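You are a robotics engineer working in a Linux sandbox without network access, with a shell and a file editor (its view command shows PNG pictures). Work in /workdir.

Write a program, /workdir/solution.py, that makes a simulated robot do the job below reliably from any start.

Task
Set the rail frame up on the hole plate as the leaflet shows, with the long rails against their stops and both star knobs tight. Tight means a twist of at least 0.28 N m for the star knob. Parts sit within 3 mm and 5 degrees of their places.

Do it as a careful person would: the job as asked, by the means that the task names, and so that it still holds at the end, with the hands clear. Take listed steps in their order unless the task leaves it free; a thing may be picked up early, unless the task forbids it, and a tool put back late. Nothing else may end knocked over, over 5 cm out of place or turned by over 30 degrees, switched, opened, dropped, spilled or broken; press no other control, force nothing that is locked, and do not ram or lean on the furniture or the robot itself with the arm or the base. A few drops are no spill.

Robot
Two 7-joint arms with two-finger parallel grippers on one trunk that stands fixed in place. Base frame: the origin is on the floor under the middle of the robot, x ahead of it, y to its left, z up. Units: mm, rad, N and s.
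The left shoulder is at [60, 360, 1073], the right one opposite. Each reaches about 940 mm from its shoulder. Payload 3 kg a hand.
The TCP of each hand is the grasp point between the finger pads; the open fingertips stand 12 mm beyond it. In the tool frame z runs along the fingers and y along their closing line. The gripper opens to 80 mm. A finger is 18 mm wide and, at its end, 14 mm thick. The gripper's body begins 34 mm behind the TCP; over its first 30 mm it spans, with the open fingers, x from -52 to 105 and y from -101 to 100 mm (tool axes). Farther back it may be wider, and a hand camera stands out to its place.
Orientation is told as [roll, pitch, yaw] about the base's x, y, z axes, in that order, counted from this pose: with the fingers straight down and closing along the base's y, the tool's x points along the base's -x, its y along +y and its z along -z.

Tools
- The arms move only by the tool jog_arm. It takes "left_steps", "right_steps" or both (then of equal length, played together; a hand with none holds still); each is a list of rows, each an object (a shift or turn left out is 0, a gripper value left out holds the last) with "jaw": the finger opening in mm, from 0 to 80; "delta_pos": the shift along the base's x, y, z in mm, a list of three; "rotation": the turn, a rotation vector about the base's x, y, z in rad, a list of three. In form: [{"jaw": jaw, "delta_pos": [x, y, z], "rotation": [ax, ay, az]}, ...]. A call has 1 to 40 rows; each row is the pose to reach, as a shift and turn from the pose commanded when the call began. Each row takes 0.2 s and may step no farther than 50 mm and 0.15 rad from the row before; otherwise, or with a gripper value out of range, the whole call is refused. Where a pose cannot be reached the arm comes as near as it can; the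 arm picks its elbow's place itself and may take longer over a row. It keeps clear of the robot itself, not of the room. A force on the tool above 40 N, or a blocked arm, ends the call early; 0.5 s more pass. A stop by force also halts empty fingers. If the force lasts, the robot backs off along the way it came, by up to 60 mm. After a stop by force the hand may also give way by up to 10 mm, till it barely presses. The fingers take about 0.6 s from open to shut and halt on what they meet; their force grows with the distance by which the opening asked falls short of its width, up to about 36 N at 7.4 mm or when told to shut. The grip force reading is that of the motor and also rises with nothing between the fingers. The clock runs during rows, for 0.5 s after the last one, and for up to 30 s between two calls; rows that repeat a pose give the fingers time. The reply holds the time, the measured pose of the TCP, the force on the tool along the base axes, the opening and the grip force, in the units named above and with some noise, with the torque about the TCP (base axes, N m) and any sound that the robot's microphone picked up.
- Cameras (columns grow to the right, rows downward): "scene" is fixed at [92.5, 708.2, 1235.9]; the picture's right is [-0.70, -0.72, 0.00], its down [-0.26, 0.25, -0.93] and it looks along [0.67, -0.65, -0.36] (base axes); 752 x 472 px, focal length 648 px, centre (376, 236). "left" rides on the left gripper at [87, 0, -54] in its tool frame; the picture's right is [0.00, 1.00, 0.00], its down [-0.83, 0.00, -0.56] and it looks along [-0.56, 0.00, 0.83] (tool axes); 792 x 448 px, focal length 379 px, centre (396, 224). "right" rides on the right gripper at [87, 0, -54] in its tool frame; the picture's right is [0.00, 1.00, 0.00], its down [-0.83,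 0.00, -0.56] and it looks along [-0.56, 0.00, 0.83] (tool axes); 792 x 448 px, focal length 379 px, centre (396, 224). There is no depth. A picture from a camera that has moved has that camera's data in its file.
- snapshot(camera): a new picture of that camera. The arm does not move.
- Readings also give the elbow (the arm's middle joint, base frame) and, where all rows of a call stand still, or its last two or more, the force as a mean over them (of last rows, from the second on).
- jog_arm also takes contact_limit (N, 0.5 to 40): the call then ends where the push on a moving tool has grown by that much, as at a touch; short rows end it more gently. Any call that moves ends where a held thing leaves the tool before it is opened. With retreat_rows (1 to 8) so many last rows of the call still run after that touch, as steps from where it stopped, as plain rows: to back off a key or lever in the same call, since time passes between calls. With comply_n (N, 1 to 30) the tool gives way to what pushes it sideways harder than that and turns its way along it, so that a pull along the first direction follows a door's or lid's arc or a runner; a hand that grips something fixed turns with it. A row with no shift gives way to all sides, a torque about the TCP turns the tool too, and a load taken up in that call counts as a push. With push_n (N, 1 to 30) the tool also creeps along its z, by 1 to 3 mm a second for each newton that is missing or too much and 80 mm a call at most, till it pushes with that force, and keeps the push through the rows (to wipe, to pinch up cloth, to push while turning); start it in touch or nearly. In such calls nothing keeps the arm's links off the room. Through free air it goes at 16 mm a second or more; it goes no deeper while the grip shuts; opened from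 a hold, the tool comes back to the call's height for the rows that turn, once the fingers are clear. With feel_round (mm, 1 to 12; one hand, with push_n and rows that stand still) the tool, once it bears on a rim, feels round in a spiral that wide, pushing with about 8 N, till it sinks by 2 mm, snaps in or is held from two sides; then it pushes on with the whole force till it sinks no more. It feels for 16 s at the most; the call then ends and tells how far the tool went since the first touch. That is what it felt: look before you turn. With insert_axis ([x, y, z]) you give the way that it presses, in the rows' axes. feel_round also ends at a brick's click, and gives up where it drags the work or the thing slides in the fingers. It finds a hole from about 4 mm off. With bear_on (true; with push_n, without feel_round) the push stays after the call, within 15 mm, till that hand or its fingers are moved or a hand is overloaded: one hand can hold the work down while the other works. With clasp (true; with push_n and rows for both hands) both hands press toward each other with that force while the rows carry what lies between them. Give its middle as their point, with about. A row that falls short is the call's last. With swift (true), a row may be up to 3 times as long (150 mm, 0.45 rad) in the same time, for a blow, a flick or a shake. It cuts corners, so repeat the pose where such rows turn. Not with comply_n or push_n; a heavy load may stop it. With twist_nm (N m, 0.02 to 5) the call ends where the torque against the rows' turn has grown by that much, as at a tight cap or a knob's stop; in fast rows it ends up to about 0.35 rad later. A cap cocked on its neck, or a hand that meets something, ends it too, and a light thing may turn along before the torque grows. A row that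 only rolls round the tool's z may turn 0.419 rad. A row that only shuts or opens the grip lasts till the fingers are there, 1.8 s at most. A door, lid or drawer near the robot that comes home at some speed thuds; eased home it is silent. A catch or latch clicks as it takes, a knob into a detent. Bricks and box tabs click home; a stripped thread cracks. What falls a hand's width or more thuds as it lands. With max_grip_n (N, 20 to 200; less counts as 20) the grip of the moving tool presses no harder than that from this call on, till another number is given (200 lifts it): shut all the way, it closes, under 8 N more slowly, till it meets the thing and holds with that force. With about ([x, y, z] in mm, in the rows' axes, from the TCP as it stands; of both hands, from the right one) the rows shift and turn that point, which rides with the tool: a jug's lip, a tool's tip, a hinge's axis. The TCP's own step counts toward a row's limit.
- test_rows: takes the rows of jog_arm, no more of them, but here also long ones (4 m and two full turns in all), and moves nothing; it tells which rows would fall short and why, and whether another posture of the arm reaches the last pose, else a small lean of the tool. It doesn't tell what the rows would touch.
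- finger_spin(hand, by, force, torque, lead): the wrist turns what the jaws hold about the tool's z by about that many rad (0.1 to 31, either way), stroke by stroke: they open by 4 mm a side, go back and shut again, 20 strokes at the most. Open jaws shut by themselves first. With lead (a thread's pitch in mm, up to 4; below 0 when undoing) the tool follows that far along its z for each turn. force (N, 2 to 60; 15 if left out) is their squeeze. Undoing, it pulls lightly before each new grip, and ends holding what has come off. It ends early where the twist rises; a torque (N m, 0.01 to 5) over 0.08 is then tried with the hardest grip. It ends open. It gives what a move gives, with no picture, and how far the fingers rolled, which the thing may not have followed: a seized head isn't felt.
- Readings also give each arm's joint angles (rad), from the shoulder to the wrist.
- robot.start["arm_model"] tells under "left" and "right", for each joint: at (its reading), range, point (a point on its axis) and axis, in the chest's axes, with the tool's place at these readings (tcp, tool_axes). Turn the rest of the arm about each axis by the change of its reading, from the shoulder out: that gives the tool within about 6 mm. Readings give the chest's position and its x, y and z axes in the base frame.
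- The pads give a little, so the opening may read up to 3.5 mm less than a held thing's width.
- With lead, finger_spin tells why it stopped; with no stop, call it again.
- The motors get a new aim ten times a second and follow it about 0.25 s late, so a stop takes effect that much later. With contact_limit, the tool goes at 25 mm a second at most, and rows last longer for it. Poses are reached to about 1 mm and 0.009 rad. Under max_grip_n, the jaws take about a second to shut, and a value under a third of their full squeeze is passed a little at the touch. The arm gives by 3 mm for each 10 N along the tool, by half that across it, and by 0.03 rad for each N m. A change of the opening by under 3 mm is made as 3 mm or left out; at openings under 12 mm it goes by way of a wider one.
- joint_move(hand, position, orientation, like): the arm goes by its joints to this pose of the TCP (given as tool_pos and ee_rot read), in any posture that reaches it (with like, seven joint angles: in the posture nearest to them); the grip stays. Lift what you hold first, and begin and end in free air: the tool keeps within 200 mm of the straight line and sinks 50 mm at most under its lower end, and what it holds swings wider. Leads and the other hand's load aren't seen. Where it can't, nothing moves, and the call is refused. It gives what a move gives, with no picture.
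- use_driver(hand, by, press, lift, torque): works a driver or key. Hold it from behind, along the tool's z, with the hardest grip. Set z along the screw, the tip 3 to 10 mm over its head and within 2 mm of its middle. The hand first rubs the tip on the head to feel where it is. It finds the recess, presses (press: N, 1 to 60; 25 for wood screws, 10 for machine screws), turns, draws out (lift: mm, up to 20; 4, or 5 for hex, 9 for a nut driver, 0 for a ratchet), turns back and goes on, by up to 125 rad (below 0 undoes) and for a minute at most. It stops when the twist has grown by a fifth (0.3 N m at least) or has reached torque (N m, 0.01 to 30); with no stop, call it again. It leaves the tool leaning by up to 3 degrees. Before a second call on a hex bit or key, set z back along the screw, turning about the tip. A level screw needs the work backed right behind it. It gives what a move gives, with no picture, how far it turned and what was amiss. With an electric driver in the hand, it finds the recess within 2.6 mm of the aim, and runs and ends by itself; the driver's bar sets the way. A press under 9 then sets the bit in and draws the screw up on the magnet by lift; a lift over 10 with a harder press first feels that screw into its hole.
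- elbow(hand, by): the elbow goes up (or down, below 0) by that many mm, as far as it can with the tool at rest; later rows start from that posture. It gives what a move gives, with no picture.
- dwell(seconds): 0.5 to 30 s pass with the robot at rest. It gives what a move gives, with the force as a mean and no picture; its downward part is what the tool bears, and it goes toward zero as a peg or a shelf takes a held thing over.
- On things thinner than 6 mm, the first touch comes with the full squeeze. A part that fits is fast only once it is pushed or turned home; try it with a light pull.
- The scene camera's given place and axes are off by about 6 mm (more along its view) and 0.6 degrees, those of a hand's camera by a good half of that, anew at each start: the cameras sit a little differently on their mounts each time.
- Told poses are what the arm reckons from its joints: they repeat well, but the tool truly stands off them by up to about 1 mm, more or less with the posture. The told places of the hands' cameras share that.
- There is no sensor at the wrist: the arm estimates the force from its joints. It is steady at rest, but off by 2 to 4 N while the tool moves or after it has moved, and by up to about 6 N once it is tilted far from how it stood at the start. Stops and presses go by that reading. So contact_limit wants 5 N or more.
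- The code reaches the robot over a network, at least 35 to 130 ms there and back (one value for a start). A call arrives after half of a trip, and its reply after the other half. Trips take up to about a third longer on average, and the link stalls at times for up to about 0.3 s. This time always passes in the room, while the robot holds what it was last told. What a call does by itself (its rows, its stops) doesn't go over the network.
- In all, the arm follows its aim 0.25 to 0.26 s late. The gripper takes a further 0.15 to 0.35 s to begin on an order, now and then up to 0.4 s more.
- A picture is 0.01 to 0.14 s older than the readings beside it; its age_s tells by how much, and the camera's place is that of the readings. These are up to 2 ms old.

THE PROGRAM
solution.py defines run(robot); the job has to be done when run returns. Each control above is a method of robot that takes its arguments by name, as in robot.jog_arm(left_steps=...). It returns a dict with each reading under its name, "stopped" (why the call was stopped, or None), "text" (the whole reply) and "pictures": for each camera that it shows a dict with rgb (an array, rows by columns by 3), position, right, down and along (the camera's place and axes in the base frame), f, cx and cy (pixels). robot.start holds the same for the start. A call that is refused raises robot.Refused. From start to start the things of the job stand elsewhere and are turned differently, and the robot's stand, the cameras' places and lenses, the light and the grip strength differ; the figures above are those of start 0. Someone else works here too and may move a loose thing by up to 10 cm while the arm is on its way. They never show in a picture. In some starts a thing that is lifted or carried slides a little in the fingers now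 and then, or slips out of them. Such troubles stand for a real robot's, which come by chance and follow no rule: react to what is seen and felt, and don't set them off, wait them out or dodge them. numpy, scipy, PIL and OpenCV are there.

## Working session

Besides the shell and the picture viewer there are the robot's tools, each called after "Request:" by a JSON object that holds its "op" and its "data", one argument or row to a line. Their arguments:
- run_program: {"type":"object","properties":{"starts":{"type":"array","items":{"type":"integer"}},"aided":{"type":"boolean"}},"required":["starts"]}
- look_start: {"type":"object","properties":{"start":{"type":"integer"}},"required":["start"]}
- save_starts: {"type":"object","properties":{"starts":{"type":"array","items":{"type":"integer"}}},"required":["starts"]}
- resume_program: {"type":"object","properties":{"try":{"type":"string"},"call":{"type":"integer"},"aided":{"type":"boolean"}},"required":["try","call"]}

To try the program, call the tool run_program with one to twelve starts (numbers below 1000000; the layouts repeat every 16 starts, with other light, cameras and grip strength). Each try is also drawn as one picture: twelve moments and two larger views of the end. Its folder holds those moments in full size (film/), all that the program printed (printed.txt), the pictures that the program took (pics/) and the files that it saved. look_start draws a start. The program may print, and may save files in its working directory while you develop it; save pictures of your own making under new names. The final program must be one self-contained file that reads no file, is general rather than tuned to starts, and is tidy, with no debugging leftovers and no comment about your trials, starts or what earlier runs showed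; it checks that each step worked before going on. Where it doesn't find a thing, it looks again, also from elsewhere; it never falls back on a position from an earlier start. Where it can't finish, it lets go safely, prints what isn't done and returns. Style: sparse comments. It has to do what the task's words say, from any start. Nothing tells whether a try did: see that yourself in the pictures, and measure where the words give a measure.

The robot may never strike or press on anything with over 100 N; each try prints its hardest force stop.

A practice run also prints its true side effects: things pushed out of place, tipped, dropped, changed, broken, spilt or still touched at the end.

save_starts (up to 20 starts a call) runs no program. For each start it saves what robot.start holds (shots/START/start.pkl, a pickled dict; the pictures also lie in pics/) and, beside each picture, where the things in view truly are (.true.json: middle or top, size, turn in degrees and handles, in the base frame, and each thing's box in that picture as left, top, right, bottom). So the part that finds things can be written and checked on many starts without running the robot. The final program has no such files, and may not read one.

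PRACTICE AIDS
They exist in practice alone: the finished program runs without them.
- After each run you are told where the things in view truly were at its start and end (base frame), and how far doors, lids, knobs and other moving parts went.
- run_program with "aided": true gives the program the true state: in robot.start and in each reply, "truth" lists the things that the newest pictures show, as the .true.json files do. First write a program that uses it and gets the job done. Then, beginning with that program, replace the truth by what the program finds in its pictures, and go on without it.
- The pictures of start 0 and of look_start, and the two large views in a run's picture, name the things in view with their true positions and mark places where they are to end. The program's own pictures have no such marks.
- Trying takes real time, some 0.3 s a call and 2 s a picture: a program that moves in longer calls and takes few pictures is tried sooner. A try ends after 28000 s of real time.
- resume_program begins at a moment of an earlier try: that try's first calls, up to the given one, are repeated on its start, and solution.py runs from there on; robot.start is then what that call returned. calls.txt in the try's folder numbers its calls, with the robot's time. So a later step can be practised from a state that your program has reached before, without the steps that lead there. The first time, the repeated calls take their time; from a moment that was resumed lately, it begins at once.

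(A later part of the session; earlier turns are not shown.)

```bash
cd /workdir && cat src/f_hand.py src/g_plan.py src/h_cell.py
```

```text
# ---------------------------------------------------------------- the hands

HAND_BOXES = [([-21, -102, -100], [21, 102, -34]), ([-53, -23, -85], [-20, 23, -39]),
              ([70, -24, -85], [106, 24, -42]), ([20, -12, -100], [80, 12, -60]),
              ([-55, -55, -260], [55, 55, -90])]
CRUISE = 135.0


def clearance(tool, jaw, cloud):
    """The least gap between a hand at this pose and the table or a cloud of points."""
    low, high = np.array(finger_boxes(jaw) + HAND_BOXES, np.float32).transpose(1, 0, 2)
    middle, half = (low + high) / 2, (high - low) / 2
    gap = (apply(tool, middle)[:, 2] - half @ np.abs(tool[2, :3])).min() - TABLE
    local = apply(inverse(tool), cloud).astype(np.float32)
    for m, h in zip(middle, half):
        gap = (np.abs(local - m) - h).max(1).min(initial=gap)
    return gap


class Hand:
    def __init__(self, robot, name):
        self.robot, self.name = robot, name
        self.side = 1 if name == 'left' else -1
        self.plate = np.eye(4)
        self.mount = np.zeros(6)
        self.bias = np.zeros(3)
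        self.reply = robot.start
        self.part = self.grip = self.width = None

    def read(self, key):
        return self.reply[f'{self.name}_{key}']

    @property
    def tool(self):
        R = Rotation.from_euler('xyz', self.read('ee_rot')).as_matrix() @ FINGERS_DOWN
        return inverse(self.plate) @ pose(np.array(self.read('tool_pos')) - self.bias, R)

    @property
    def shoulder(self):
        return apply(inverse(self.plate), [60.0, 360.0 * self.side, 1073.0])

    def look(self):
        raw = self.robot.snapshot(camera=self.name)['pictures'][self.name]
        picture = Picture(raw, self.read('opening'), self.mount, self.plate)
        self.bias = self.bias + 0.3 * self.plate[:3, :3] @ (self.tool[:3, 3] - picture.tool[:3, 3])
        return picture

    def wrist(self, T):
        """How far the wrist is from the shoulder at a pose, and about how far its last joint is turned."""
        z = T[:3, 2]
        out = T[:3, 3] - 207 * z - self.shoulder
        radial = out - (out @ z) * z
        stretch = np.hypot(np.linalg.norm(radial) - 88, out @ z)
        roll = self.side * np.arctan2(radial @ T[:3, 1], -radial @ T[:3, 0])
        return stretch, 0.85 + wrap(roll - 0.85)

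    def reaches(self, T):
        stretch, roll = self.wrist(T)
        return stretch < 713 and -2.05 < roll < 3.8

    def unwound(self, T):
        """A pose as place, yaw and lean, the yaw counted the way that the last joint allows."""
        z = T[:3, 2]
        swing = np.cross(-UP, z)
        swing = unit(swing) * np.arctan2(np.linalg.norm(swing), -z[2])
        yaw = heading(turn(*-swing) @ T[:3, :3] @ FINGERS_DOWN)
        out = T[:3, 3] - self.shoulder
        about = np.arctan2(out[1], out[0]) - self.side * self.wrist(T)[1]
        yaw = about + wrap(yaw - about)
        return np.r_[T[:3, 3], yaw, (turn(z=-yaw) @ swing)[:2]]

    def call(self, control, **arguments):
        self.reply = getattr(self.robot, control)(**arguments)
        log_call(self, control, arguments)  #D
        if self.part and self.read('opening') < 8:
            raise Setback(f'the {self.part.shape.name} slipped out of the fingers')
        return self.reply['stopped']

    def play(self, rows, **options):
        return self.call('jog_arm', **{f'{self.name}_steps': rows}, **options)

    def move(self, *poses, step=45.0, jaw=None, **options):
        """Goes through the poses in straight lines; returns why it stopped short, if it did."""
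        start = self.tool
        stations = [self.unwound(T) for T in (start, *poses)]
        rows = []
        for a, b in zip(stations, stations[1:]):
            angle = abs(b[3] - a[3]) + np.linalg.norm(b[4:] - a[4:])
            count = int(max(np.linalg.norm(b[:3] - a[:3]) / step, angle / 0.125)) + 1
            shares = np.arange(1, count + 1) / count
            if count > 2 and step > 10:
                shares = np.r_[0.5, np.arange(1.5, count), count] / count
            for share in shares:
                x = a + share * (b - a)
                rows.append(pose(x[:3], turn(z=x[3]) @ turn(x[4], x[5]) @ FINGERS_DOWN))
        rows.append(rows[-1])
        to_base = self.plate[:3, :3]
        while rows:
            batch, rows = rows[:40], rows[40:]
            steps = [{'delta_pos': (to_base @ (T[:3, 3] - start[:3, 3])).tolist(),
                      'rotation': (to_base @ rotvec(T[:3, :3] @ start[:3, :3].T)).tolist(),
                      **({} if jaw is None else {'jaw': float(jaw)})} for T in batch]
            stopped = self.play(steps, **options)
            if stopped:
                return stopped
            start = batch[-1]
        return None

    def miss(self, T):
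        return np.linalg.norm(self.tool[:3, 3] - T[:3, 3])

    def settle(self, T, within=0.6):
        for _ in range(3):
            self.move(T, step=10)
            if apart(self.tool, T) < within and askew(self.tool, T) < 0.008:
                break

    def travel(self, T, jaw=None):
        """Goes to a pose by way of a height that clears everything on the table."""
        here = self.tool
        near = apart(here, T) < 12 and askew(here, T) < 0.15
        way = [] if near else [raised(P, CRUISE - P[2, 3]) for P in (here, T) if P[2, 3] < CRUISE - 5]
        if way and here[2, 3] < CRUISE - 5 and jaw is not None:
            self.move(way.pop(0))
        stopped = self.move(*way, T, jaw=jaw)
        if not stopped and self.miss(T) > 4:
            stopped = self.move(T)
        if stopped or self.miss(T) > 4:
            raise Setback(f'the {self.name} hand did not get where it was sent')

    def feel_to(self, T, step=5.0, force=9.0):
        """Moves gently till it is there or touches something; returns how far it is from the pose."""
        for _ in range(3):
            before = self.miss(T)
            if not self.move(T, step=step, contact_limit=force) or not 1.5 < self.miss(T) < before - 1.5:
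                break
        return self.miss(T)

    def set_jaw(self, jaw):
        self.play([{'jaw': float(jaw)}] * 2)
        return self.read('opening')

    def park(self):
        T = pose([-310, 490 * self.side, 260], aim(self.side * -0.9, 0.1))
        if self.miss(T) > 20:
            self.travel(T)


# ---------------------------------------------------------------- grips

class Grip:
    """A way to hold a part: `tool` is the tool's pose in the part's frame."""

    def __init__(self, width, height, tilt, along=0.0, roll=0.0, yaw=0.0, cost=0.0):
        self.width, self.cost, self.jaw = width, cost, width + 11
        self.tool = pose([along, 0, height], aim(yaw, tilt))
        self.taking = pose([along, 0, height], turn(x=roll) @ aim(yaw, tilt))


def graded(**choices):
    """Every mix of the choices, each given best first, at a cost that grows with its rank."""
    ranks = itertools.product(*(range(len(values)) for values in choices.values()))
    return [Grip(cost=0.4 * sum(rank), **{key: choices[key][i] for key, i in zip(choices, rank)}) for rank in ranks]


GRIPS = {
    PIN: graded(width=[25], height=[48], tilt=[0.42, 0.3, 0.58]),
    POST: graded(width=[22], height=[58], tilt=[0.42, 0.3, 0.58]),
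    WASHER: graded(width=[30], height=[9], tilt=[0.3, 0.15, 0.45]),
    KNOB: graded(width=[41.5], height=[29], tilt=[0.0, 0.2, 0.4], yaw=[np.pi / 2]),
    BAR: graded(width=[25], height=[14], tilt=[0.3, 0.4, 0.15]),
    SHORT_RAIL: graded(width=[40], height=[28, 32], tilt=[0.36, 0.25, 0.48], along=[-12, -22, -32, 12, 25],
                       roll=[0, 0.1, -0.1, 0.2, -0.2]),
    LONG_RAIL: graded(width=[40], height=[28, 31], tilt=[0.2, 0.46, 0.56], along=[0, 10, -10, 20, -20]),
}


def spins(shape):
    """The turns about its own axis that leave a part looking the same to the fingers."""
    step = 0.16 if not shape.period else np.pi if isinstance(shape, Block) else shape.period / 2
    return np.arange(0, 2 * np.pi - 0.01, step)


def pose_cost(hand, tool, jaw, cloud):
    if not hand.reaches(tool):
        return np.inf
    gap = min(clearance(tool, jaw, cloud), clearance(raised(tool, 22), jaw, cloud) + 1)
    stretch, roll = hand.wrist(tool)
    awkward = 0.25 * abs(roll - 2.8) + 5 * max(0, roll - 3.55) + 0.05 * max(0, stretch - 695)
    return np.inf if gap < 0.5 else awkward + 0.3 * max(0, 4.5 - gap) ** 2


def best_tool(hand, where, shape, tool, jaw, cloud):
    """The cheapest of the like poses in which a hand can hold a part, with its cost."""
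    options = (spun(where, angle) @ tool for angle in spins(shape))
    return min(((pose_cost(hand, T, jaw, cloud), T) for T in options), key=lambda option: option[0])


# ---------------------------------------------------------------- knowing where things are

KIT = {LONG_RAIL: 2, SHORT_RAIL: 2, BAR: 2, WASHER: 2, PIN: 6, POST: 1, KNOB: 2, RACK: 1}
STORED_AT = {PIN: TABLE + 6, POST: TABLE + 6, BAR: TABLE + 10, WASHER: TABLE + 10}
STUDS = [pose([0, 75, 0]), pose([0, -75, 0])]


class Bench:
    """The two hands, and what their cameras have shown of the things on the table."""

    def __init__(self, robot):
        self.robot = robot
        self.left, self.right = Hand(robot, 'left'), Hand(robot, 'right')
        self.parts = [Part(shape) for shape, count in KIT.items() for _ in range(count)]
        self.fixtures = [Part(PLATE, pose(TABLE * UP))] + [Part(STUD, T) for T in STUDS]
        self.leaflet = np.zeros((0, 3))

    def other(self, hand):
        return self.left if hand is self.right else self.right

    def known(self, but=None):
        return [part for part in self.fixtures + self.parts if part.pose is not None and part is not but]

    def cloud(self, around, but=None, also=(), reach=170):
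        clouds = [apply(part.pose, part.shape.cloud) for part in self.known(but) + list(also)]
        points = np.vstack(clouds + [self.leaflet])
        return points[np.linalg.norm(points[:, :2] - around[:2, 3], axis=1) < reach]

    def covers(self, T, but):
        """The things that may hide a part at T from above."""
        return [part for part in self.known(but) if part.shape not in (PLATE, RACK)
                and apart(part.pose, T) < (part.shape.length + but.shape.length) / 2 + 25
                and part.pose[2, 3] + part.shape.height > T[2, 3] + 3]

    def overlaps(self, shape, T, but=None):
        points = apply(T, shape.cloud)
        for part in self.known(but):
            if part.shape is shape and apart(part.pose, T) < 0.7 * shape.width:
                return True
            if part.shape is not STUD and not {shape, part.shape} & {PIN, POST}:
                if (part.shape.depth(apply(inverse(part.pose), points - 3 * UP)) > 2.5).sum() > 2:
                    return True
        return False

    def room(self, part, T):
        """The gap that a part would leave at T to the other things that reach its height."""
        points = apply(inverse(T), self.cloud(T, but=part, reach=part.shape.length / 2 + 50))
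        points = np.abs(points[points[:, 2] > (21 if part.shape in (PIN, POST) else 1), :2])
        return (points - [part.shape.length / 2, part.shape.width / 2]).max(1).min(initial=50)

    def find_plate(self):
        left, right = self.left, self.right
        left.move(pose([470, 470, 1030], aim(np.pi, 0)))
        for x, y, z in ((560, -110, 1060), (600, -20, 1100), (520, -200, 1080), (620, 60, 1060)):
            right.move(pose([x, y, z], aim(np.pi, 0)))
            plate = find_plate(right.look())
            if plate is not None:
                left.plate, right.plate = plate, plate
                return
        raise Trouble('the hole plate was not found')

    def calibrate(self, hand):
        side, pictures = hand.side, []
        for y in (110, 70):
            for x, z, yaw, tilt in ((-90, 190, np.pi, 0), (-60, 135, np.pi - side * 0.7, -0.15), (-60, 150, side * 1.6, 0),
                                    (-20, 160, side * 0.6, 0.15), (0, 160, -side * 0.2, 0.45), (10, 110, -side * 0.2, 0.35)):
                hand.move(pose([x, side * y, z], aim(yaw, tilt)))
                pictures.append(hand.look())
            mount, plate, miss = calibrate(pictures, np.eye(4))
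            if miss < 0.5:
                hand.mount, hand.plate = mount, hand.plate @ plate
                note('CAL', hand.name, mount.round(5).tolist(), hand.plate[:3, 3].round(2).tolist(), round(heading(hand.plate), 5), round(miss, 2))  #D
                return
        raise Trouble(f'the {hand.name} camera could not be calibrated on the plate')

    def overview(self, hand, x, y, tilt=0.5, height=190):
        hand.travel(pose([x, y, height], aim(0, tilt)), jaw=80)
        return hand.look()

    def spot(self, picture, first=None):
        """Gives the parts whose places are not known those that a picture shows."""
        for shape in KIT:
            missing = [part for part in self.parts if part.shape is shape and part.pose is None]
            missing.sort(key=lambda part: part is first)
            for T, score in sightings(picture, shape, STORED_AT.get(shape, TABLE)) if missing else ():
                if missing and score > 0.45 and not self.overlaps(shape, T):
                    missing.pop().pose = T
                    note('spot', shape.name, T[:3, 3], round(score, 2))  #D

    def survey(self):
        self.find_plate()
        for hand in (self.right, self.left):
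            self.calibrate(hand)
            for y in (0, 90, -90) if hand is self.right else ():
                board = find_leaflet(self.overview(hand, 10, y - 30, 0.8))
                if board is not None:
                    self.leaflet = board
                    note('leaflet', board[0], board[-28])  #D
                    break
            for x, y in ((30, 350), (-110, 350), (-200, 190)):
                self.spot(self.overview(hand, x, y * hand.side))
            if hand is self.right:
                hand.park()

    def search(self, part, near):
        """Looks for a part, first round the place where it was, then all over the table."""
        part.pose = part.seen = None
        places = sorted(itertools.product((40, -80, -200), (-470, -310, -150, 0, 150, 310, 470)),
                        key=lambda xy: np.hypot(xy[0] + 30 - near[0, 3], xy[1] - near[1, 3]))
        for x, y in places:
            hand = self.left if y > 0 else self.right
            self.other(hand).park()
            picture = self.overview(hand, x, y)
            for other in self.parts:
                if other.pose is not None and not other.placed and in_view(picture, other.shape, other.pose) > 0.95:
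                    if not self.refind(picture, other):
                        other.pose = None
            self.spot(picture, first=part)
            if part.pose is not None:
                return
        raise Trouble(f'a {part.shape.name} was not found')

    def refind(self, picture, part):
        """Measures a part anew; false if the picture does not show it where it was."""
        T, score = fit([picture], part.shape, part.pose, resting(part.shape), covers=self.covers(part.pose, part))
        found = score > 0.33 and coloured_right(picture, part.shape, T)
        note('refind', part.shape.name, T[:3, 3], T[:3, 3] - part.pose[:3, 3], round(score, 2), found)  #D
        if score < 0.6: overlay(picture, part.shape, T, 'refind')  #D
        if found:
            part.pose = T
        return found
```

```bash
cd /workdir && cat src/i_job.py src/x_debug.py src/y_run.py ev.sh
```

```text
# ---------------------------------------------------------------- moving a part

class Fitter(Bench):
    """Takes single parts from where they lie to where they belong."""

    def plan(self, part, start, place):
        """How to take a part to a place in one grip: (hand, grip, tool at the start, tool at the place)."""
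        here, there = (self.cloud(T, but=part, also=[Part(part.shape, T)]) for T in (start, place))
        spinning = part.shape is KNOB and place[2, 3] > 40
        grips = [grip for grip in GRIPS[part.shape] if not spinning or lean(grip.tool) < 0.01]
        for hand in sorted((self.left, self.right), key=lambda hand: -hand.side * start[1, 3]):
            best, least = None, np.inf
            for grip in sorted(grips, key=lambda grip: grip.cost):
                if grip.cost >= least:
                    break
                cost, take = best_tool(hand, start, part.shape, grip.taking, grip.jaw, here)
                if grip.cost + cost < least:
                    more, put = best_tool(hand, raised(place, 2), part.shape, grip.tool, grip.jaw, there)
                    if grip.cost + cost + more < least:
                        best, least = (hand, grip, take, raised(put, -2)), grip.cost + cost + more
            if best:
                return best
        return None

    def grasp(self, hand, part, grip, tool):
        """Closes the fingers on a part; false if it is not where it was thought to be."""
        self.other(hand).park()
        before, on_part = part.pose, inverse(part.pose) @ tool
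        hand.travel(raised(tool, 42), jaw=grip.jaw)
        if not self.refind(hand.look(), part) or apart(before, part.pose) > 4:
            self.search(part, before)
            return False
        tool = part.pose @ on_part
        hand.settle(raised(tool, 20), within=1.0)
        if hand.feel_to(tool) < 2.5:
            slip = (inverse(hand.tool) @ tool)[:3, 3] * [1, 0, 1]
            if abs(hand.set_jaw(0) - grip.width + 1) < 2.6:
                hand.part, hand.width = part, grip.width
                hand.grip = shifted(inverse(on_part @ inverse(grip.taking) @ grip.tool), slip)
                part.pose = None
                return True
            hand.set_jaw(grip.jaw)
        hand.move(raised(tool, 42), step=20)
        return False

    def fetch(self, part, place):
        """Takes a part up in a grip that suits its place; returns the hand and its pose at that place."""
        for _ in range(7):
            plan = self.plan(part, part.pose, place)
            if plan is None:
                if not self.relay(part, place) and not self.nudge(part, place):
                    raise Trouble(f'there is no way to grip the {part.shape.name}')
                continue
            hand, grip, take, put = plan
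            if self.grasp(hand, part, grip, take):
                hand.move(raised(hand.tool, 27), step=9)
                return hand, put
        raise Setback(f'the {part.shape.name} could not be taken')

    def free_spots(self, part):
        """Places where a part may be set down for a while."""
        if part.shape in (PIN, POST):
            spots = [pose([x, y, -20]) for x in (-100, -50) for y in (-25, 25)]
        else:
            yaw = np.pi / 2 * (part.shape.length > 100)
            spots = [pose([-182, y, TABLE], turn(z=yaw)) for y in (-10, -70, 50, -130, 110)]
        return [T for T in spots if self.room(part, T) > 5]

    def relay(self, part, place):
        """Sets a part down where it can be gripped anew for its place, if there is such a spot."""
        for spot in self.free_spots(part):
            if apart(spot, part.pose) > 5 and self.plan(part, part.pose, spot) and self.plan(part, spot, place):
                self.bring(part, spot, 20 if part.shape in (PIN, POST) else 6)
                return True
        return False

    def nudge(self, part, place):
        """Hooks a part with the fingertips' edge and draws it out from beside whatever hems it in."""
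        shape = part.shape
        around = self.cloud(part.pose, but=part)
        hands = sorted((self.left, self.right), key=lambda hand: -hand.side * part.pose[1, 3])
        for way, side, hand, flip in itertools.product((20, 32, 45), (1, -1), hands, (1, -1)):
            shift = -side * way * part.pose[:3, 1]
            edge = pose([0, side * (shape.width / 2 + 2.5), shape.height - 3.5], aim(flip * side * np.pi / 2, flip * 0.35))
            tool = part.pose @ edge @ pose([9 * flip, 0, -12])
            clear = hand.reaches(tool) and clearance(raised(tool, 4), 0, around) > 0
            end = shifted(part.pose, shift)
            if clear and self.room(part, end) > 1 and self.plan(part, end, place):
                self.other(hand).park()
                hand.travel(raised(tool, 42), jaw=0)
                before = part.pose
                if self.refind(hand.look(), part) and apart(before, part.pose) < 3:
                    tool = part.pose @ inverse(before) @ tool
                    hand.settle(raised(tool, 10))
                    hand.feel_to(tool, step=2, force=6)
                    hand.feel_to(shifted(hand.tool, shift), step=4, force=12)
                    hand.move(raised(hand.tool, 20), step=10)
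                self.search(part, end)
                return True
        return False

    def aimed(self, hand, place):
        """The tool's pose that puts the held part on a place, by a fresh look at both."""
        picture = hand.look()
        hand.grip = held_at(picture, hand.part.shape, hand.grip)
        offset = plate_offset(picture)
        note('plate offset', offset)  #D
        return shifted(turned_like(place, hand.tool @ hand.grip, hand.part.shape), offset) @ inverse(hand.grip)

    def thread_on(self, hand, place, put, entry):
        """Lowers the held part into a hole or slot, or over a stud, that it meets `entry` above its place."""
        hand.travel(raised(put, entry + 12))
        for _ in range(3):
            tool = self.aimed(hand, place)
            hand.settle(raised(tool, entry + 4))
            if hand.feel_to(raised(tool, entry - 6), step=2.0) < 2.5 and hand.feel_to(tool, step=3.5) < 3:
                return
            hand.move(raised(tool, entry + 12), step=8)
        raise Setback(f'the {hand.part.shape.name} does not go into its place')

    def let_go(self, hand):
        part, hand.part = hand.part, None
        part.pose = hand.tool @ hand.grip
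        hand.set_jaw(hand.width + 11)
        hand.move(raised(hand.tool, 42), step=15)

    def measure(self, picture, part, place):
        """How far a part is seen to be off its place: a shift and a turn, endless if it is not seen there."""
        shape, best = part.shape, (None, 0.33)
        guess = turned_like(place, part.pose, shape)
        for angle in np.arange(4) * shape.period / 4 if shape is KNOB else [0]:
            found = fit([picture], shape, spun(guess, angle), resting(shape, 1.5, 2.0), covers=self.covers(place, part))
            note('sits', shape.name, found[0][:3, 3] - place[:3, 3] - plate_offset(picture), round(1000 * wrap(heading(found[0]) - heading(guess))), round(found[1], 2))  #D
            best = max(best, found, key=lambda option: option[1])
        overlay(picture, shape, guess if best[0] is None else best[0], 'sits')  #D
        if best[0] is None:
            return np.full(3, np.inf), np.inf
        twist = wrap(heading(best[0]) - heading(guess))
        part.pose = spun(guess, twist)
        return best[0][:3, 3] - place[:3, 3] - plate_offset(picture), twist * isinstance(shape, Block)

    def sits(self, picture, part, place):
        shift, twist = self.measure(picture, part, place)
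        return np.abs(shift).max() < 2.2 and abs(twist) < 0.07

    def check(self, hand, part, place):
        """Makes sure, by a second look from elsewhere if need be, that a part sits on its place."""
        if not self.sits(hand.look(), part, place):
            if not self.sits(self.overview(hand, *place[:2, 3] - [30, 0], height=120), part, place):
                part.pose, part.seen = None, place
                raise Setback(f'the {part.shape.name} does not sit on its place')

    def bring(self, part, place, entry):
        hand, put = self.fetch(part, place)
        self.thread_on(hand, place, put, entry)
        self.let_go(hand)
        self.check(hand, part, place)

    def put_aside(self, hand):
        """Frees a hand: what it still holds is set down on a free spot, what it lost is noted."""
        part = hand.part
        if hand.read('opening') < 8:
            hand.part, part.seen = None, hand.tool
            return
        for spot in self.free_spots(part):
            around = self.cloud(spot, also=[Part(part.shape, spot)])
            cost, put = best_tool(hand, raised(spot, 3), part.shape, inverse(hand.grip), hand.width + 11, around)
            if cost < np.inf:
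                self.thread_on(hand, spot, raised(put, -3), 20 if part.shape in (PIN, POST) else 6)
                self.let_go(hand)
                return
        raise Trouble(f'there is no room to set the {part.shape.name} down')


# ---------------------------------------------------------------- the job

PIN_HOLES = ((100, 125), (-100, -125), (-100, 125), (50, 175), (-50, 175), (100, -125))
RAIL_X, END_STOP, KNOB_SEAT = 67.5, 162.5, 50.0


def rail_at(x, y, skew=0.0):
    """A long rail's pose on the plate with its left end at (x, y), that end swung away by `skew`."""
    return pose([x, y, 0], turn(z=np.pi / 2 - skew)) @ pose([-LONG_RAIL.length / 2, 0, 0])


class Job(Fitter):
    def steps(self):
        steps = [('finding the parts', self.survey)]
        steps += [(f'stop pin {n}', self.set_peg, PIN, *xy) for n, xy in enumerate(PIN_HOLES, 1)]
        steps += [('earth post', self.set_peg, POST, 0, -175)]
        sides = list(zip(('left', 'right'), STUDS))
        steps += [(f'{side} short rail', self.set_on_stud, SHORT_RAIL, stud) for side, stud in sides]
        steps += [('far long rail', self.lay_far_rail), ('sliding the far long rail home', self.slide_home, RAIL_X),
                  ('near long rail', self.set_near_rail), ('long rails against their stops', self.seat_rails)]
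        steps += [(f'{side} clamp bar', self.set_on_stud, BAR, raised(stud, 30)) for side, stud in sides]
        steps += [(f'{side} washer', self.set_on_stud, WASHER, raised(stud, 42)) for side, stud in sides]
        for side, stud in sides:
            steps += [(f'{side} star knob', self.start_knob, stud), (f'tightening the {side} knob', self.tighten, stud)]
        return steps + [('the last check', self.inspect)]

    def persist(self, step, *arguments):
        for _ in range(5):
            try:
                for hand in (self.left, self.right):
                    if hand.part:
                        self.put_aside(hand)
                return step(*arguments)
            except Setback as setback:
                print(f'Setback: {setback}.')
                note('SETBACK', setback)  #D
        raise Trouble('it failed five times')

    def loose(self, shape, key=lambda T: T[0, 3]):
        parts = [part for part in self.parts if part.shape is shape and not part.placed]
        for part in parts:
            if part.pose is None and part.seen is not None:
                self.search(part, part.seen)
                return part
        if all(part.pose is None for part in parts):
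            self.search(parts[0], np.eye(4))
        return min((part for part in parts if part.pose is not None), key=lambda part: key(part.pose))

    def placed(self, shape, near):
        return min((part for part in self.parts if part.shape is shape and part.placed),
                   key=lambda part: apart(part.pose, near))

    def set_peg(self, shape, x, y):
        part = self.loose(shape)
        self.bring(part, pose([x, y, -20]), 20)
        part.placed = True

    def set_on_stud(self, shape, place):
        part = self.loose(shape)
        self.bring(part, place, STUD.height - place[2, 3])
        part.placed = True

    def lay_far_rail(self):
        """The far slot's middle is out of reach, so the rail is laid into the slot's right end."""
        part = self.loose(LONG_RAIL, key=lambda T: T[1, 3])
        self.bring(part, rail_at(75.9, 8, 0.067), 38)
        part.placed = True

    def slide_home(self, x):
        """Takes a long rail by its right end, steers it past short rail and pin, and pushes it to the end pin."""
        hand, part, grip = self.right, self.placed(LONG_RAIL, rail_at(x, 80)), Grip(40, 28, 0.46, along=-151)
        part.pose = turned_like(part.pose, rail_at(0, 0), LONG_RAIL)
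        end = part.pose[1, 3] + LONG_RAIL.length / 2
        if not self.grasp(hand, part, grip, part.pose @ grip.tool):
            raise Setback('the long rail could not be gripped at its end')
        for out, y, skew in ((3.5, 70, 0.02), (-1.0, 105, -0.002), (-0.5, 156, 0)):
            if y > end:
                way = rail_at(x + np.sign(x) * out, y, np.sign(x) * skew)
                note('left over', hand.feel_to(raised(way, 0.6) @ inverse(hand.grip)))
        self.push_home(hand)

    def set_near_rail(self):
        part, place = self.loose(LONG_RAIL), rail_at(-RAIL_X - 0.6, END_STOP - 15)
        hand, put = self.fetch(part, place)
        self.thread_on(hand, place, put, 38)
        hand.move(shifted(hand.tool, [0.3, 8, 0.6]), step=4)
        self.push_home(hand)
        part.placed = True

    def push_home(self, hand):
        hand.move(shifted(hand.tool, [0, 18, 0]), step=1.0, contact_limit=8)
        note('end at', (hand.tool @ hand.grip)[:3, 3])  #D
        self.let_go(hand)

    def seat_rails(self):
        """Opens the fingers between the long rails, which sets both against their side pins, and checks them."""
        hand, tool = self.right, pose([0, -25, 26], aim(-np.pi / 2, 0))
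        self.left.park()
        hand.travel(raised(tool, 25), jaw=50)
        if hand.feel_to(tool) < 3:
            hand.set_jaw(70)
            hand.set_jaw(50)
        picture = self.overview(hand, -30, 0, height=150)
        for x in (RAIL_X, -RAIL_X):
            place = rail_at(x, END_STOP)
            shift, twist = self.measure(picture, self.placed(LONG_RAIL, place), place)
            if np.abs(shift[:2]).max() > 1.2 or abs(twist) > 0.01:
                self.slide_home(x)
                raise Setback('a long rail was not against its stops')

    def start_knob(self, stud):
        part, place = self.loose(KNOB), raised(stud, STUD.height)
        hand, put = self.fetch(part, place)
        hand.travel(raised(put, 12))
        tool = self.aimed(hand, place)
        if lean(tool) > 0.05:
            raise Setback('the star knob is cocked in the fingers')
        hand.settle(raised(tool, 3))
        hand.move(raised(tool, -7), step=1, contact_limit=6)
        note('knob base', (hand.tool @ hand.grip)[:3, 3])  #D
        hand.part, part.pose, part.placed = None, hand.tool @ hand.grip, True

    def tighten(self, stud):
        hand, part = self.left if stud[1, 3] > 0 else self.right, self.placed(KNOB, stud)
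        for _ in range(6):
            if hand.call('finger_spin', hand=hand.name, by=31, force=20, torque=0.6, lead=1.5):
                break
        hand.move(raised(hand.tool, 42), step=15)
        self.check(hand, part, raised(stud, KNOB_SEAT))

    def inspect(self):
        for hand, y in ((self.left, 90), (self.right, -90)):
            self.other(hand).park()
            picture = self.overview(hand, -30, y, height=170)
            for part in self.parts:
                if part.placed and hand.side * part.pose[1, 3] > -5:
                    self.sits(picture, part, part.pose)
            hand.park()
import os, pickle, time
np.set_printoptions(precision=2, suppress=True, linewidth=200)
LOG = open('log.txt', 'w')
COUNT = [0]


def note(*things):
    print(*things, file=LOG, flush=True)


def log_call(hand, control, arguments):
    r = hand.reply
    rows = arguments.get(hand.name + '_steps', [])
    opts = {k: v for k, v in arguments.items() if not k.endswith('_steps') and k != 'hand'}
    note('  %.1f' % r['clock'], hand.name[0], control[:3], len(rows), opts or '', hand.tool[:3, 3], 'F', hand.read('wrist_force'),
         'jaw', hand.read('opening'), hand.read('grip_force'), r['stopped'] or '', r.get('sound') or '')
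    if control != 'jog_arm' or r['stopped'] or 'feel_round' in opts or any(w in r['text'] for w in ('short', 'thud', 'click', 'heard')):
        note('     TEXT', ' | '.join(l for l in r['text'].split('\n') if not l.startswith(('left_', 'right_', 'chest', 'clock', 'truth')))[:600])


def log_truth(reply):
    for t in reply.get('truth') or []:
        if isinstance(t, dict) and 'centre' in t:
            note('   TRUTH', t['name'], np.array(t['centre']) - [780, -20, 768], t.get('yaw'), t.get('size'))


def overlay(picture, shape, T, tag):
    im = cv2.resize((255 * (picture.raw['rgb'] / 255) ** 0.7).astype(np.uint8), None, fx=1.5, fy=1.5, interpolation=cv2.INTER_CUBIC)
    for u in (picture.project(seen_edges(picture, shape, T)[0]) + 0.5) * 1.5 - 0.5:
        cv2.circle(im, (int(round(u[0] * 16)), int(round(u[1] * 16))), 10, (255, 0, 255), -1, cv2.LINE_AA, 4)
    COUNT[0] += 1
    name = 'o%03d_%s_%s' % (COUNT[0], tag, shape.name.split()[0])
    cv2.imwrite(name + '.jpg', im[..., ::-1])
    pickle.dump(dict(raw=picture.raw, jaw=picture.jaw, camera=picture.camera, tool=picture.tool, T=T, shape=shape.name), open(name + '.pkl', 'wb'))
    note('    ', name)


def save_state(job, name):
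    state = dict(hands={h.name: (h.plate, h.mount, h.bias) for h in (job.left, job.right)}, leaflet=job.leaflet,
                 parts=[(p.pose, p.placed) for p in job.parts])
    pickle.dump(state, open('state_%s.pkl' % name, 'wb'))
    note('STATE', name, job.robot.dwell(seconds=0.5)['clock'])


def load_state(job, path):
    state = pickle.load(open(path, 'rb'))
    for h in (job.left, job.right):
        h.plate, h.mount, h.bias = state['hands'][h.name]
    job.leaflet = state['leaflet']
    for p, (T, placed) in zip(job.parts, state['parts']):
        p.pose, p.placed = T, placed




def run(robot):
    job = Job(robot)
    steps = job.steps()
    try:
        while steps:
            note('STEP', steps[0][0], round(job.right.reply['clock']), round(job.left.reply['clock']))
            job.persist(*steps[0][1:])
            save_state(job, '%02d' % (len(job.steps()) - len(steps)))
            steps.pop(0)
    except Trouble as e:
        print('TROUBLE', steps[0][0], e)
        [log_truth(robot.snapshot(camera=c)) for c in ('left','right','scene')]
    print(round(time.process_time()))
#!/bin/bash
# ev.sh run from to [width]
sed -n "/^STEP $2/,/^STEP $3/p" runs/$1/log.txt | grep -v '^     o\|^STATE\|^plate offset' | sed "s/TEXT .* joints allow a turn about the tool's z of: \[[^]]*\]//; s/stopped in row \([0-9]*\) ([a-z]* hand): the force on the tool changed.*/TOUCH\1/; s/{'contact_limit': \([0-9.]*\)}/c\1/; s/  */ /g" | grep -v '^ | TOUCH' | cut -c1-${4:-150}
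```

```bash
cd /workdir && ls runs | tail -30 && ls runs/013_start204 | head -30 && ls runs/013_start204 | wc -l && nproc && free -g
```

```text
002_start1
003_start3
004_start3
006_start3
007_start3
008_start100
008_start101
008_start102
008_start104
008_start107
008_start109
008_start111
008_start114
009_start3
010_start3
011_start3
012_start3
013_start193
013_start196
013_start197
013_start198
013_start199
013_start200
013_start202
013_start203
013_start204
013_start205
013_start206
013_start207
calls.txt
film
film.png
log.txt
o001_grip_stop.jpg
o001_grip_stop.pkl
o002_grip_stop.jpg
o002_grip_stop.pkl
o003_sits_stop.jpg
o003_sits_stop.pkl
o004_grip_stop.jpg
o004_grip_stop.pkl
o005_grip_stop.jpg
o005_grip_stop.pkl
o006_grip_stop.jpg
o006_grip_stop.pkl
o007_sits_stop.jpg
o007_sits_stop.pkl
o008_grip_stop.jpg
o008_grip_stop.pkl
o009_sits_stop.jpg
o009_sits_stop.pkl
o010_grip_stop.jpg
o010_grip_stop.pkl
o011_sits_stop.jpg
o011_sits_stop.pkl
o012_grip_stop.jpg
o012_grip_stop.pkl
o013_sits_stop.jpg
o013_sits_stop.pkl
156
2
               total        used        free      shared  buff/cache   available
Mem:               3           0           3           0           0           3
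Swap:              0           0           0
```

View /workdir/start0/pics/000_scene.png

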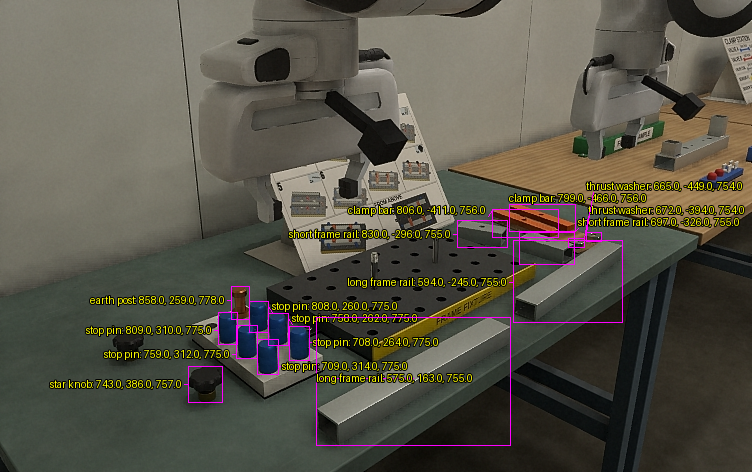

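View /workdir/runs/013_start204/film.png

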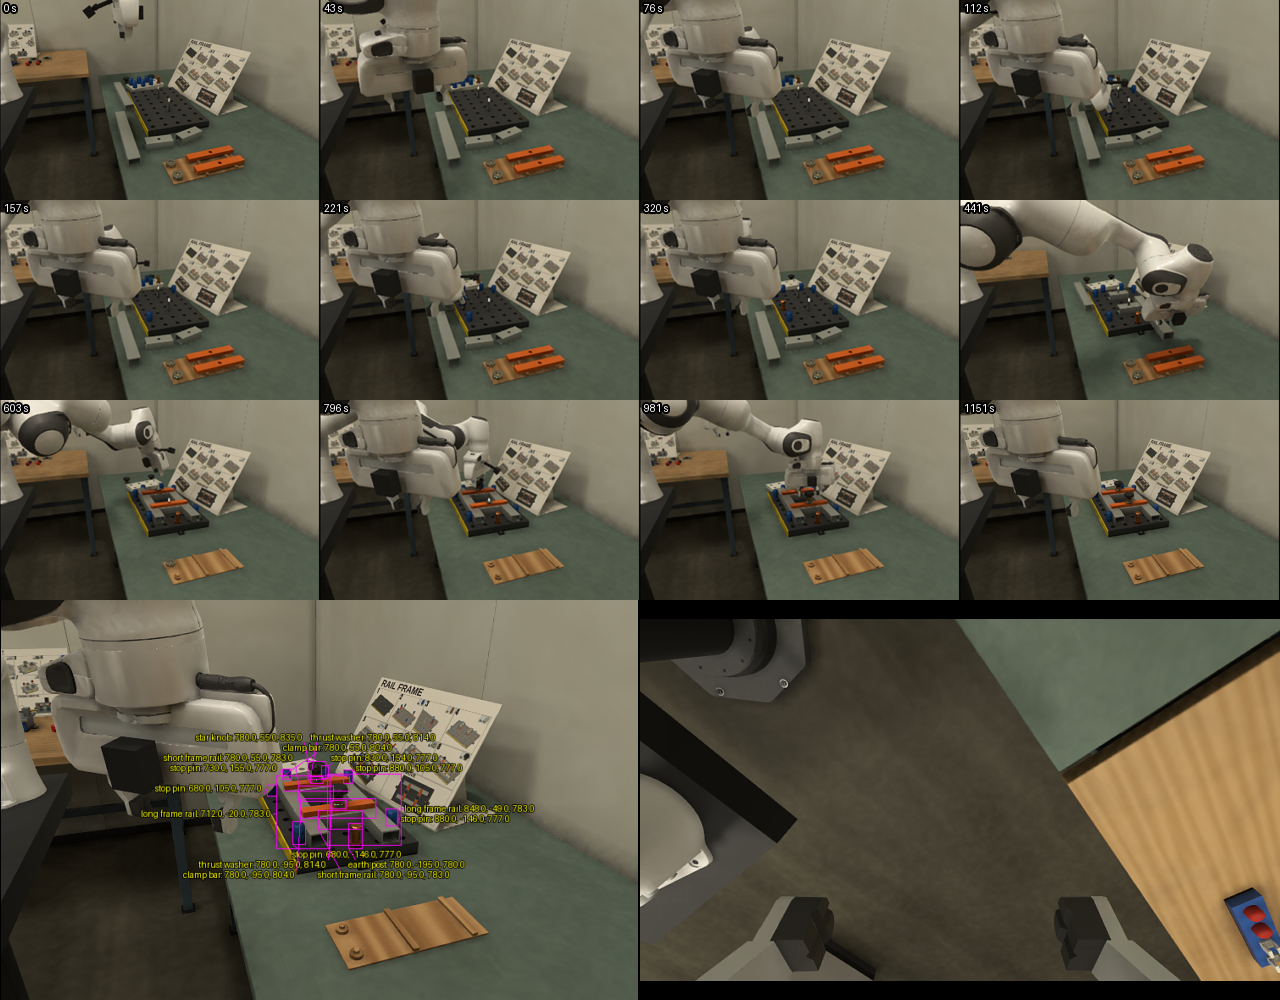

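```bash
cd /workdir && ./ev.sh 013_start204 'far long' 'left clamp' 170; ls runs/013_start204/film runs/013_start204/pics | head -30; ls tmp | head -50
```

```text
STEP far long rail 405 323
 407.5 r jog 3 [-11.85 -75.06 135.33] F [0.6, 0.7, 1.9] jaw 50.8 0.1 
 412.1 r jog 20 [-202.92 -178.17 41.63] F [-0.7, 1.6, 1.7] jaw 50.8 0.2 
refind long rail [-203.6 -178.16 -27.59] [-0.79 0.02 0.1 ] 0.77 True
 413.5 r jog 4 [-203.58 -178.51 20.86] F [-0.3, 1.8, 1.2] jaw 50.8 0.0 
 415.3 r jog 6 c9.0 [-203.38 -177.6 0.16] F [0.4, 0.6, 1.5] jaw 50.8 0.1 
 417.2 r jog 2 [-203.38 -177.7 0.26] F [0.3, 0.7, 1.4] jaw 40.0 28.1 
 418.8 r jog 5 [-203.58 -178.11 26.56] F [0.5, 0.2, -2.5] jaw 40.0 27.8 
 426.6 r jog 34 [ 64.92 -153.18 78.26] F [-1.2, 0.2, -0.8] jaw 40.0 27.9 
grip long rail [ 0. 0.3 -0.01] [ 0.23 -5.61 -4.27] 0.84 0.87
 427.9 r jog 2 [ 64.86 -154.51 70.24] F [0.3, -0.6, -0.9] jaw 40.0 27.9 
 428.9 r jog 2 [ 65.16 -153.71 69.04] F [0.6, -1.0, -1.8] jaw 40.0 27.8 
 430.7 r jog 6 c9.0 [ 65.46 -153.71 60.24] F [0.1, 0.5, -1.4] jaw 40.0 27.7 
 433.5 r jog 11 c9.0 [ 65.16 -154.21 28.24] F [-0.3, 0.6, -0.1] jaw 40.0 27.4 
 434.6 r jog 2 [ 65.16 -154.21 28.34] F [-0.6, 0.4, 2.1] jaw 50.8 0.1 
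 436.2 r jog 5 [ 65.26 -154.21 69.74] F [0.1, 0.1, 1.9] jaw 50.8 0.0 
sits long rail [ 0.54 -0.25 1.17] 6 0.88
STEP sliding the far long rail home 436 323
 438.6 r jog 3 [ 65.39 -154.07 135.04] F [-1.3, 0.5, 2.3] jaw 50.8 0.1 
 440.8 r jog 8 [ 55.92 -304.31 70.34] F [1.0, -0.3, 2.7] jaw 50.8 0.1 
refind long rail [ 66.15 -153.86 0.24] [ 1.09 -0.22 0.24] 0.81 True
 442.3 r jog 4 [ 56.84 -304.99 48.21] F [0.2, 0.4, 3.0] jaw 50.8 0.0 
 443.9 r jog 5 c9.0 [ 57.04 -304.69 28.01] F [-0.3, -0.4, 2.9] jaw 50.8 0.1 
 445.2 r jog 2 [ 57.24 -304.89 28.11] F [0.5, 0.3, 2.7] jaw 40.0 27.5 
 448.6 r jog 14 c9.0 [ 64.68 -242.56 27.81] F [-1.5, -0.8, 3.0] jaw 40.0 28.5 
left over 0.7411298992858866
 450.8 r jog 8 c9.0 [ 67.04 -208.35 28.51] F [0.5, -0.4, 2.3] jaw 40.0 28.5 
left over 0.2945498234887333
 453.1 r jog 12 c9.0 [ 67.32 -179.95 28.21] F [0.1, -1.8, 1.7] jaw 40.0 27.8 TOUCH9
 454.3 r jog 6 c9.0 [ 67.12 -179.95 28.21] F [-0.5, -3.3, 2.5] jaw 40.0 27.8 TOUCH3
left over 22.84216813012338
 456.3 r jog 20 c8 [ 67.62 -179.85 28.71] F [-0.4, -1.6, 2.7] jaw 40.0 27.5 TOUCH7
end at [ 67.48 -28.71 1.09]
 457.7 r jog 2 [ 66.62 -179.75 28.81] F [-0.4, -0.7, 1.7] jaw 50.8 0.2 
 459.3 r jog 5 [ 67.42 -179.65 70.41] F [0.6, -0.3, 1.5] jaw 50.8 0.0 
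STEP near long rail 459 323
 464.2 r jog 16 [-310.28 -490.43 260.21] F [-0.7, -0.3, 2.0] jaw 50.8 0.1 
 472.3 l jog 38 [-153.24 221.75 42.07] F [0.1, -0.8, 0.1] jaw 51.2 0.0 
refind long rail [-152.76 202.72 -27.68] [0.04 0. 0.27] 0.95 True
 473.8 l jog 4 [-153.38 223.47 20.46] F [0.4, 0.2, -0.7] jaw 51.2 0.1 
 475.6 l jog 6 c9.0 [-153.28 222.27 0.26] F [1.5, 0.7, 1.6] jaw 51.2 0.1 
 477.0 l jog 2 [-153.28 222.37 0.36] F [0.9, 1.1, 2.0] jaw 40.0 28.0 
 478.6 l jog 5 [-153.68 222.77 27.06] F [-0.2, -0.1, -3.7] jaw 40.0 27.8 
 481.9 l jog 14 [-67.55 5.08 78.16] F [-0.3, -0.3, -2.4] jaw 40.0 28.1 
grip long rail [-0. -0.06 0.53] [ -0. -16.77 -3.18] 0.85 0.89
 483.3 l jog 2 [-68.51 5.61 69.72] F [0.3, -1.0, -2.2] jaw 40.0 28.0 
 484.3 l jog 2 [-67.81 4.81 68.22] F [0.8, 0.1, -3.8] jaw 40.0 27.7 
 486.0 l jog 6 c9.0 [-67.91 4.91 60.42] F [1.3, 0.6, -2.6] jaw 40.0 27.7 
 488.8 l jog 11 c9.0 [-67.71 5.11 28.32] F [2.8, -1.0, -0.3] jaw 40.0 28.4 
 490.2 l jog 4 [-67.71 13.01 28.02] F [2.0, -1.7, -3.7] jaw 40.0 28.1 
 493.7 l jog 20 c8 [-68.01 20.71 28.52] F [1.5, -2.1, -3.0] jaw 40.0 27.9 TOUCH15
end at [-68.05 1.02 1.2 ]
 495.1 l jog 2 [-67.61 20.81 28.32] F [0.4, -0.7, 0.3] jaw 50.8 0.1 
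 496.7 l jog 5 [-67.91 20.91 69.82] F [0.7, 0.6, -2.0] jaw 50.8 0.1 
STEP long rails against their stops 464 497
 505.5 l jog 36 [-310.06 490.49 260.62] F [0.1, -1.0, -1.0] jaw 50.8 0.1 
 513.3 r jog 36 [ -0.63 -24.43 50.91] F [0.6, -0.8, 1.2] jaw 50.8 0.0 
 515.1 r jog 6 c9.0 [ -0.13 -25.53 26.41] F [-0.3, 0.2, 2.4] jaw 50.8 0.0 
 516.5 r jog 2 [ -0.23 -24.93 27.01] F [-0.1, 2.3, 2.9] jaw 68.0 0.0 
 517.8 r jog 2 [ -0.03 -24.93 26.21] F [-0.8, 0.3, 2.4] jaw 50.4 0.0 
 519.4 r jog 5 [ 0.17 -24.93 135.01] F [0.4, -0.3, 1.8] jaw 50.4 0.1 
 523.8 r jog 19 [-29.63 -0.05 150.41] F [0.3, 0.5, 2.1] jaw 80.0 0.0 
sits long rail [ 0.3 -0.51 -0.35] -1 0.36
sits long rail [-0.06 0.13 0.04] -1 0.84
STEP left clamp bar 524 506
runs/013_start204/film:
00_0s.png
01_43s.png
02_76s.png
03_112s.png
04_157s.png
05_221s.png
06_320s.png
07_441s.png
08_603s.png
09_796s.png
10_981s.png
11_1151s.png

runs/013_start204/pics:
000_left.json
000_left.png
000_right.json
000_right.png
000_scene.json
000_scene.png
003_right.json
003_right.png
006_right.json
006_right.png
008_right.json
008_right.png
011_right.json
011_right.png
013_right.json
a.png
b.png
det.pkl
m_left_0.png
m_left_1.png
m_right_0.png
m_right_1.png
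m_scene_0.png
m_scene_1.png
s.png
```

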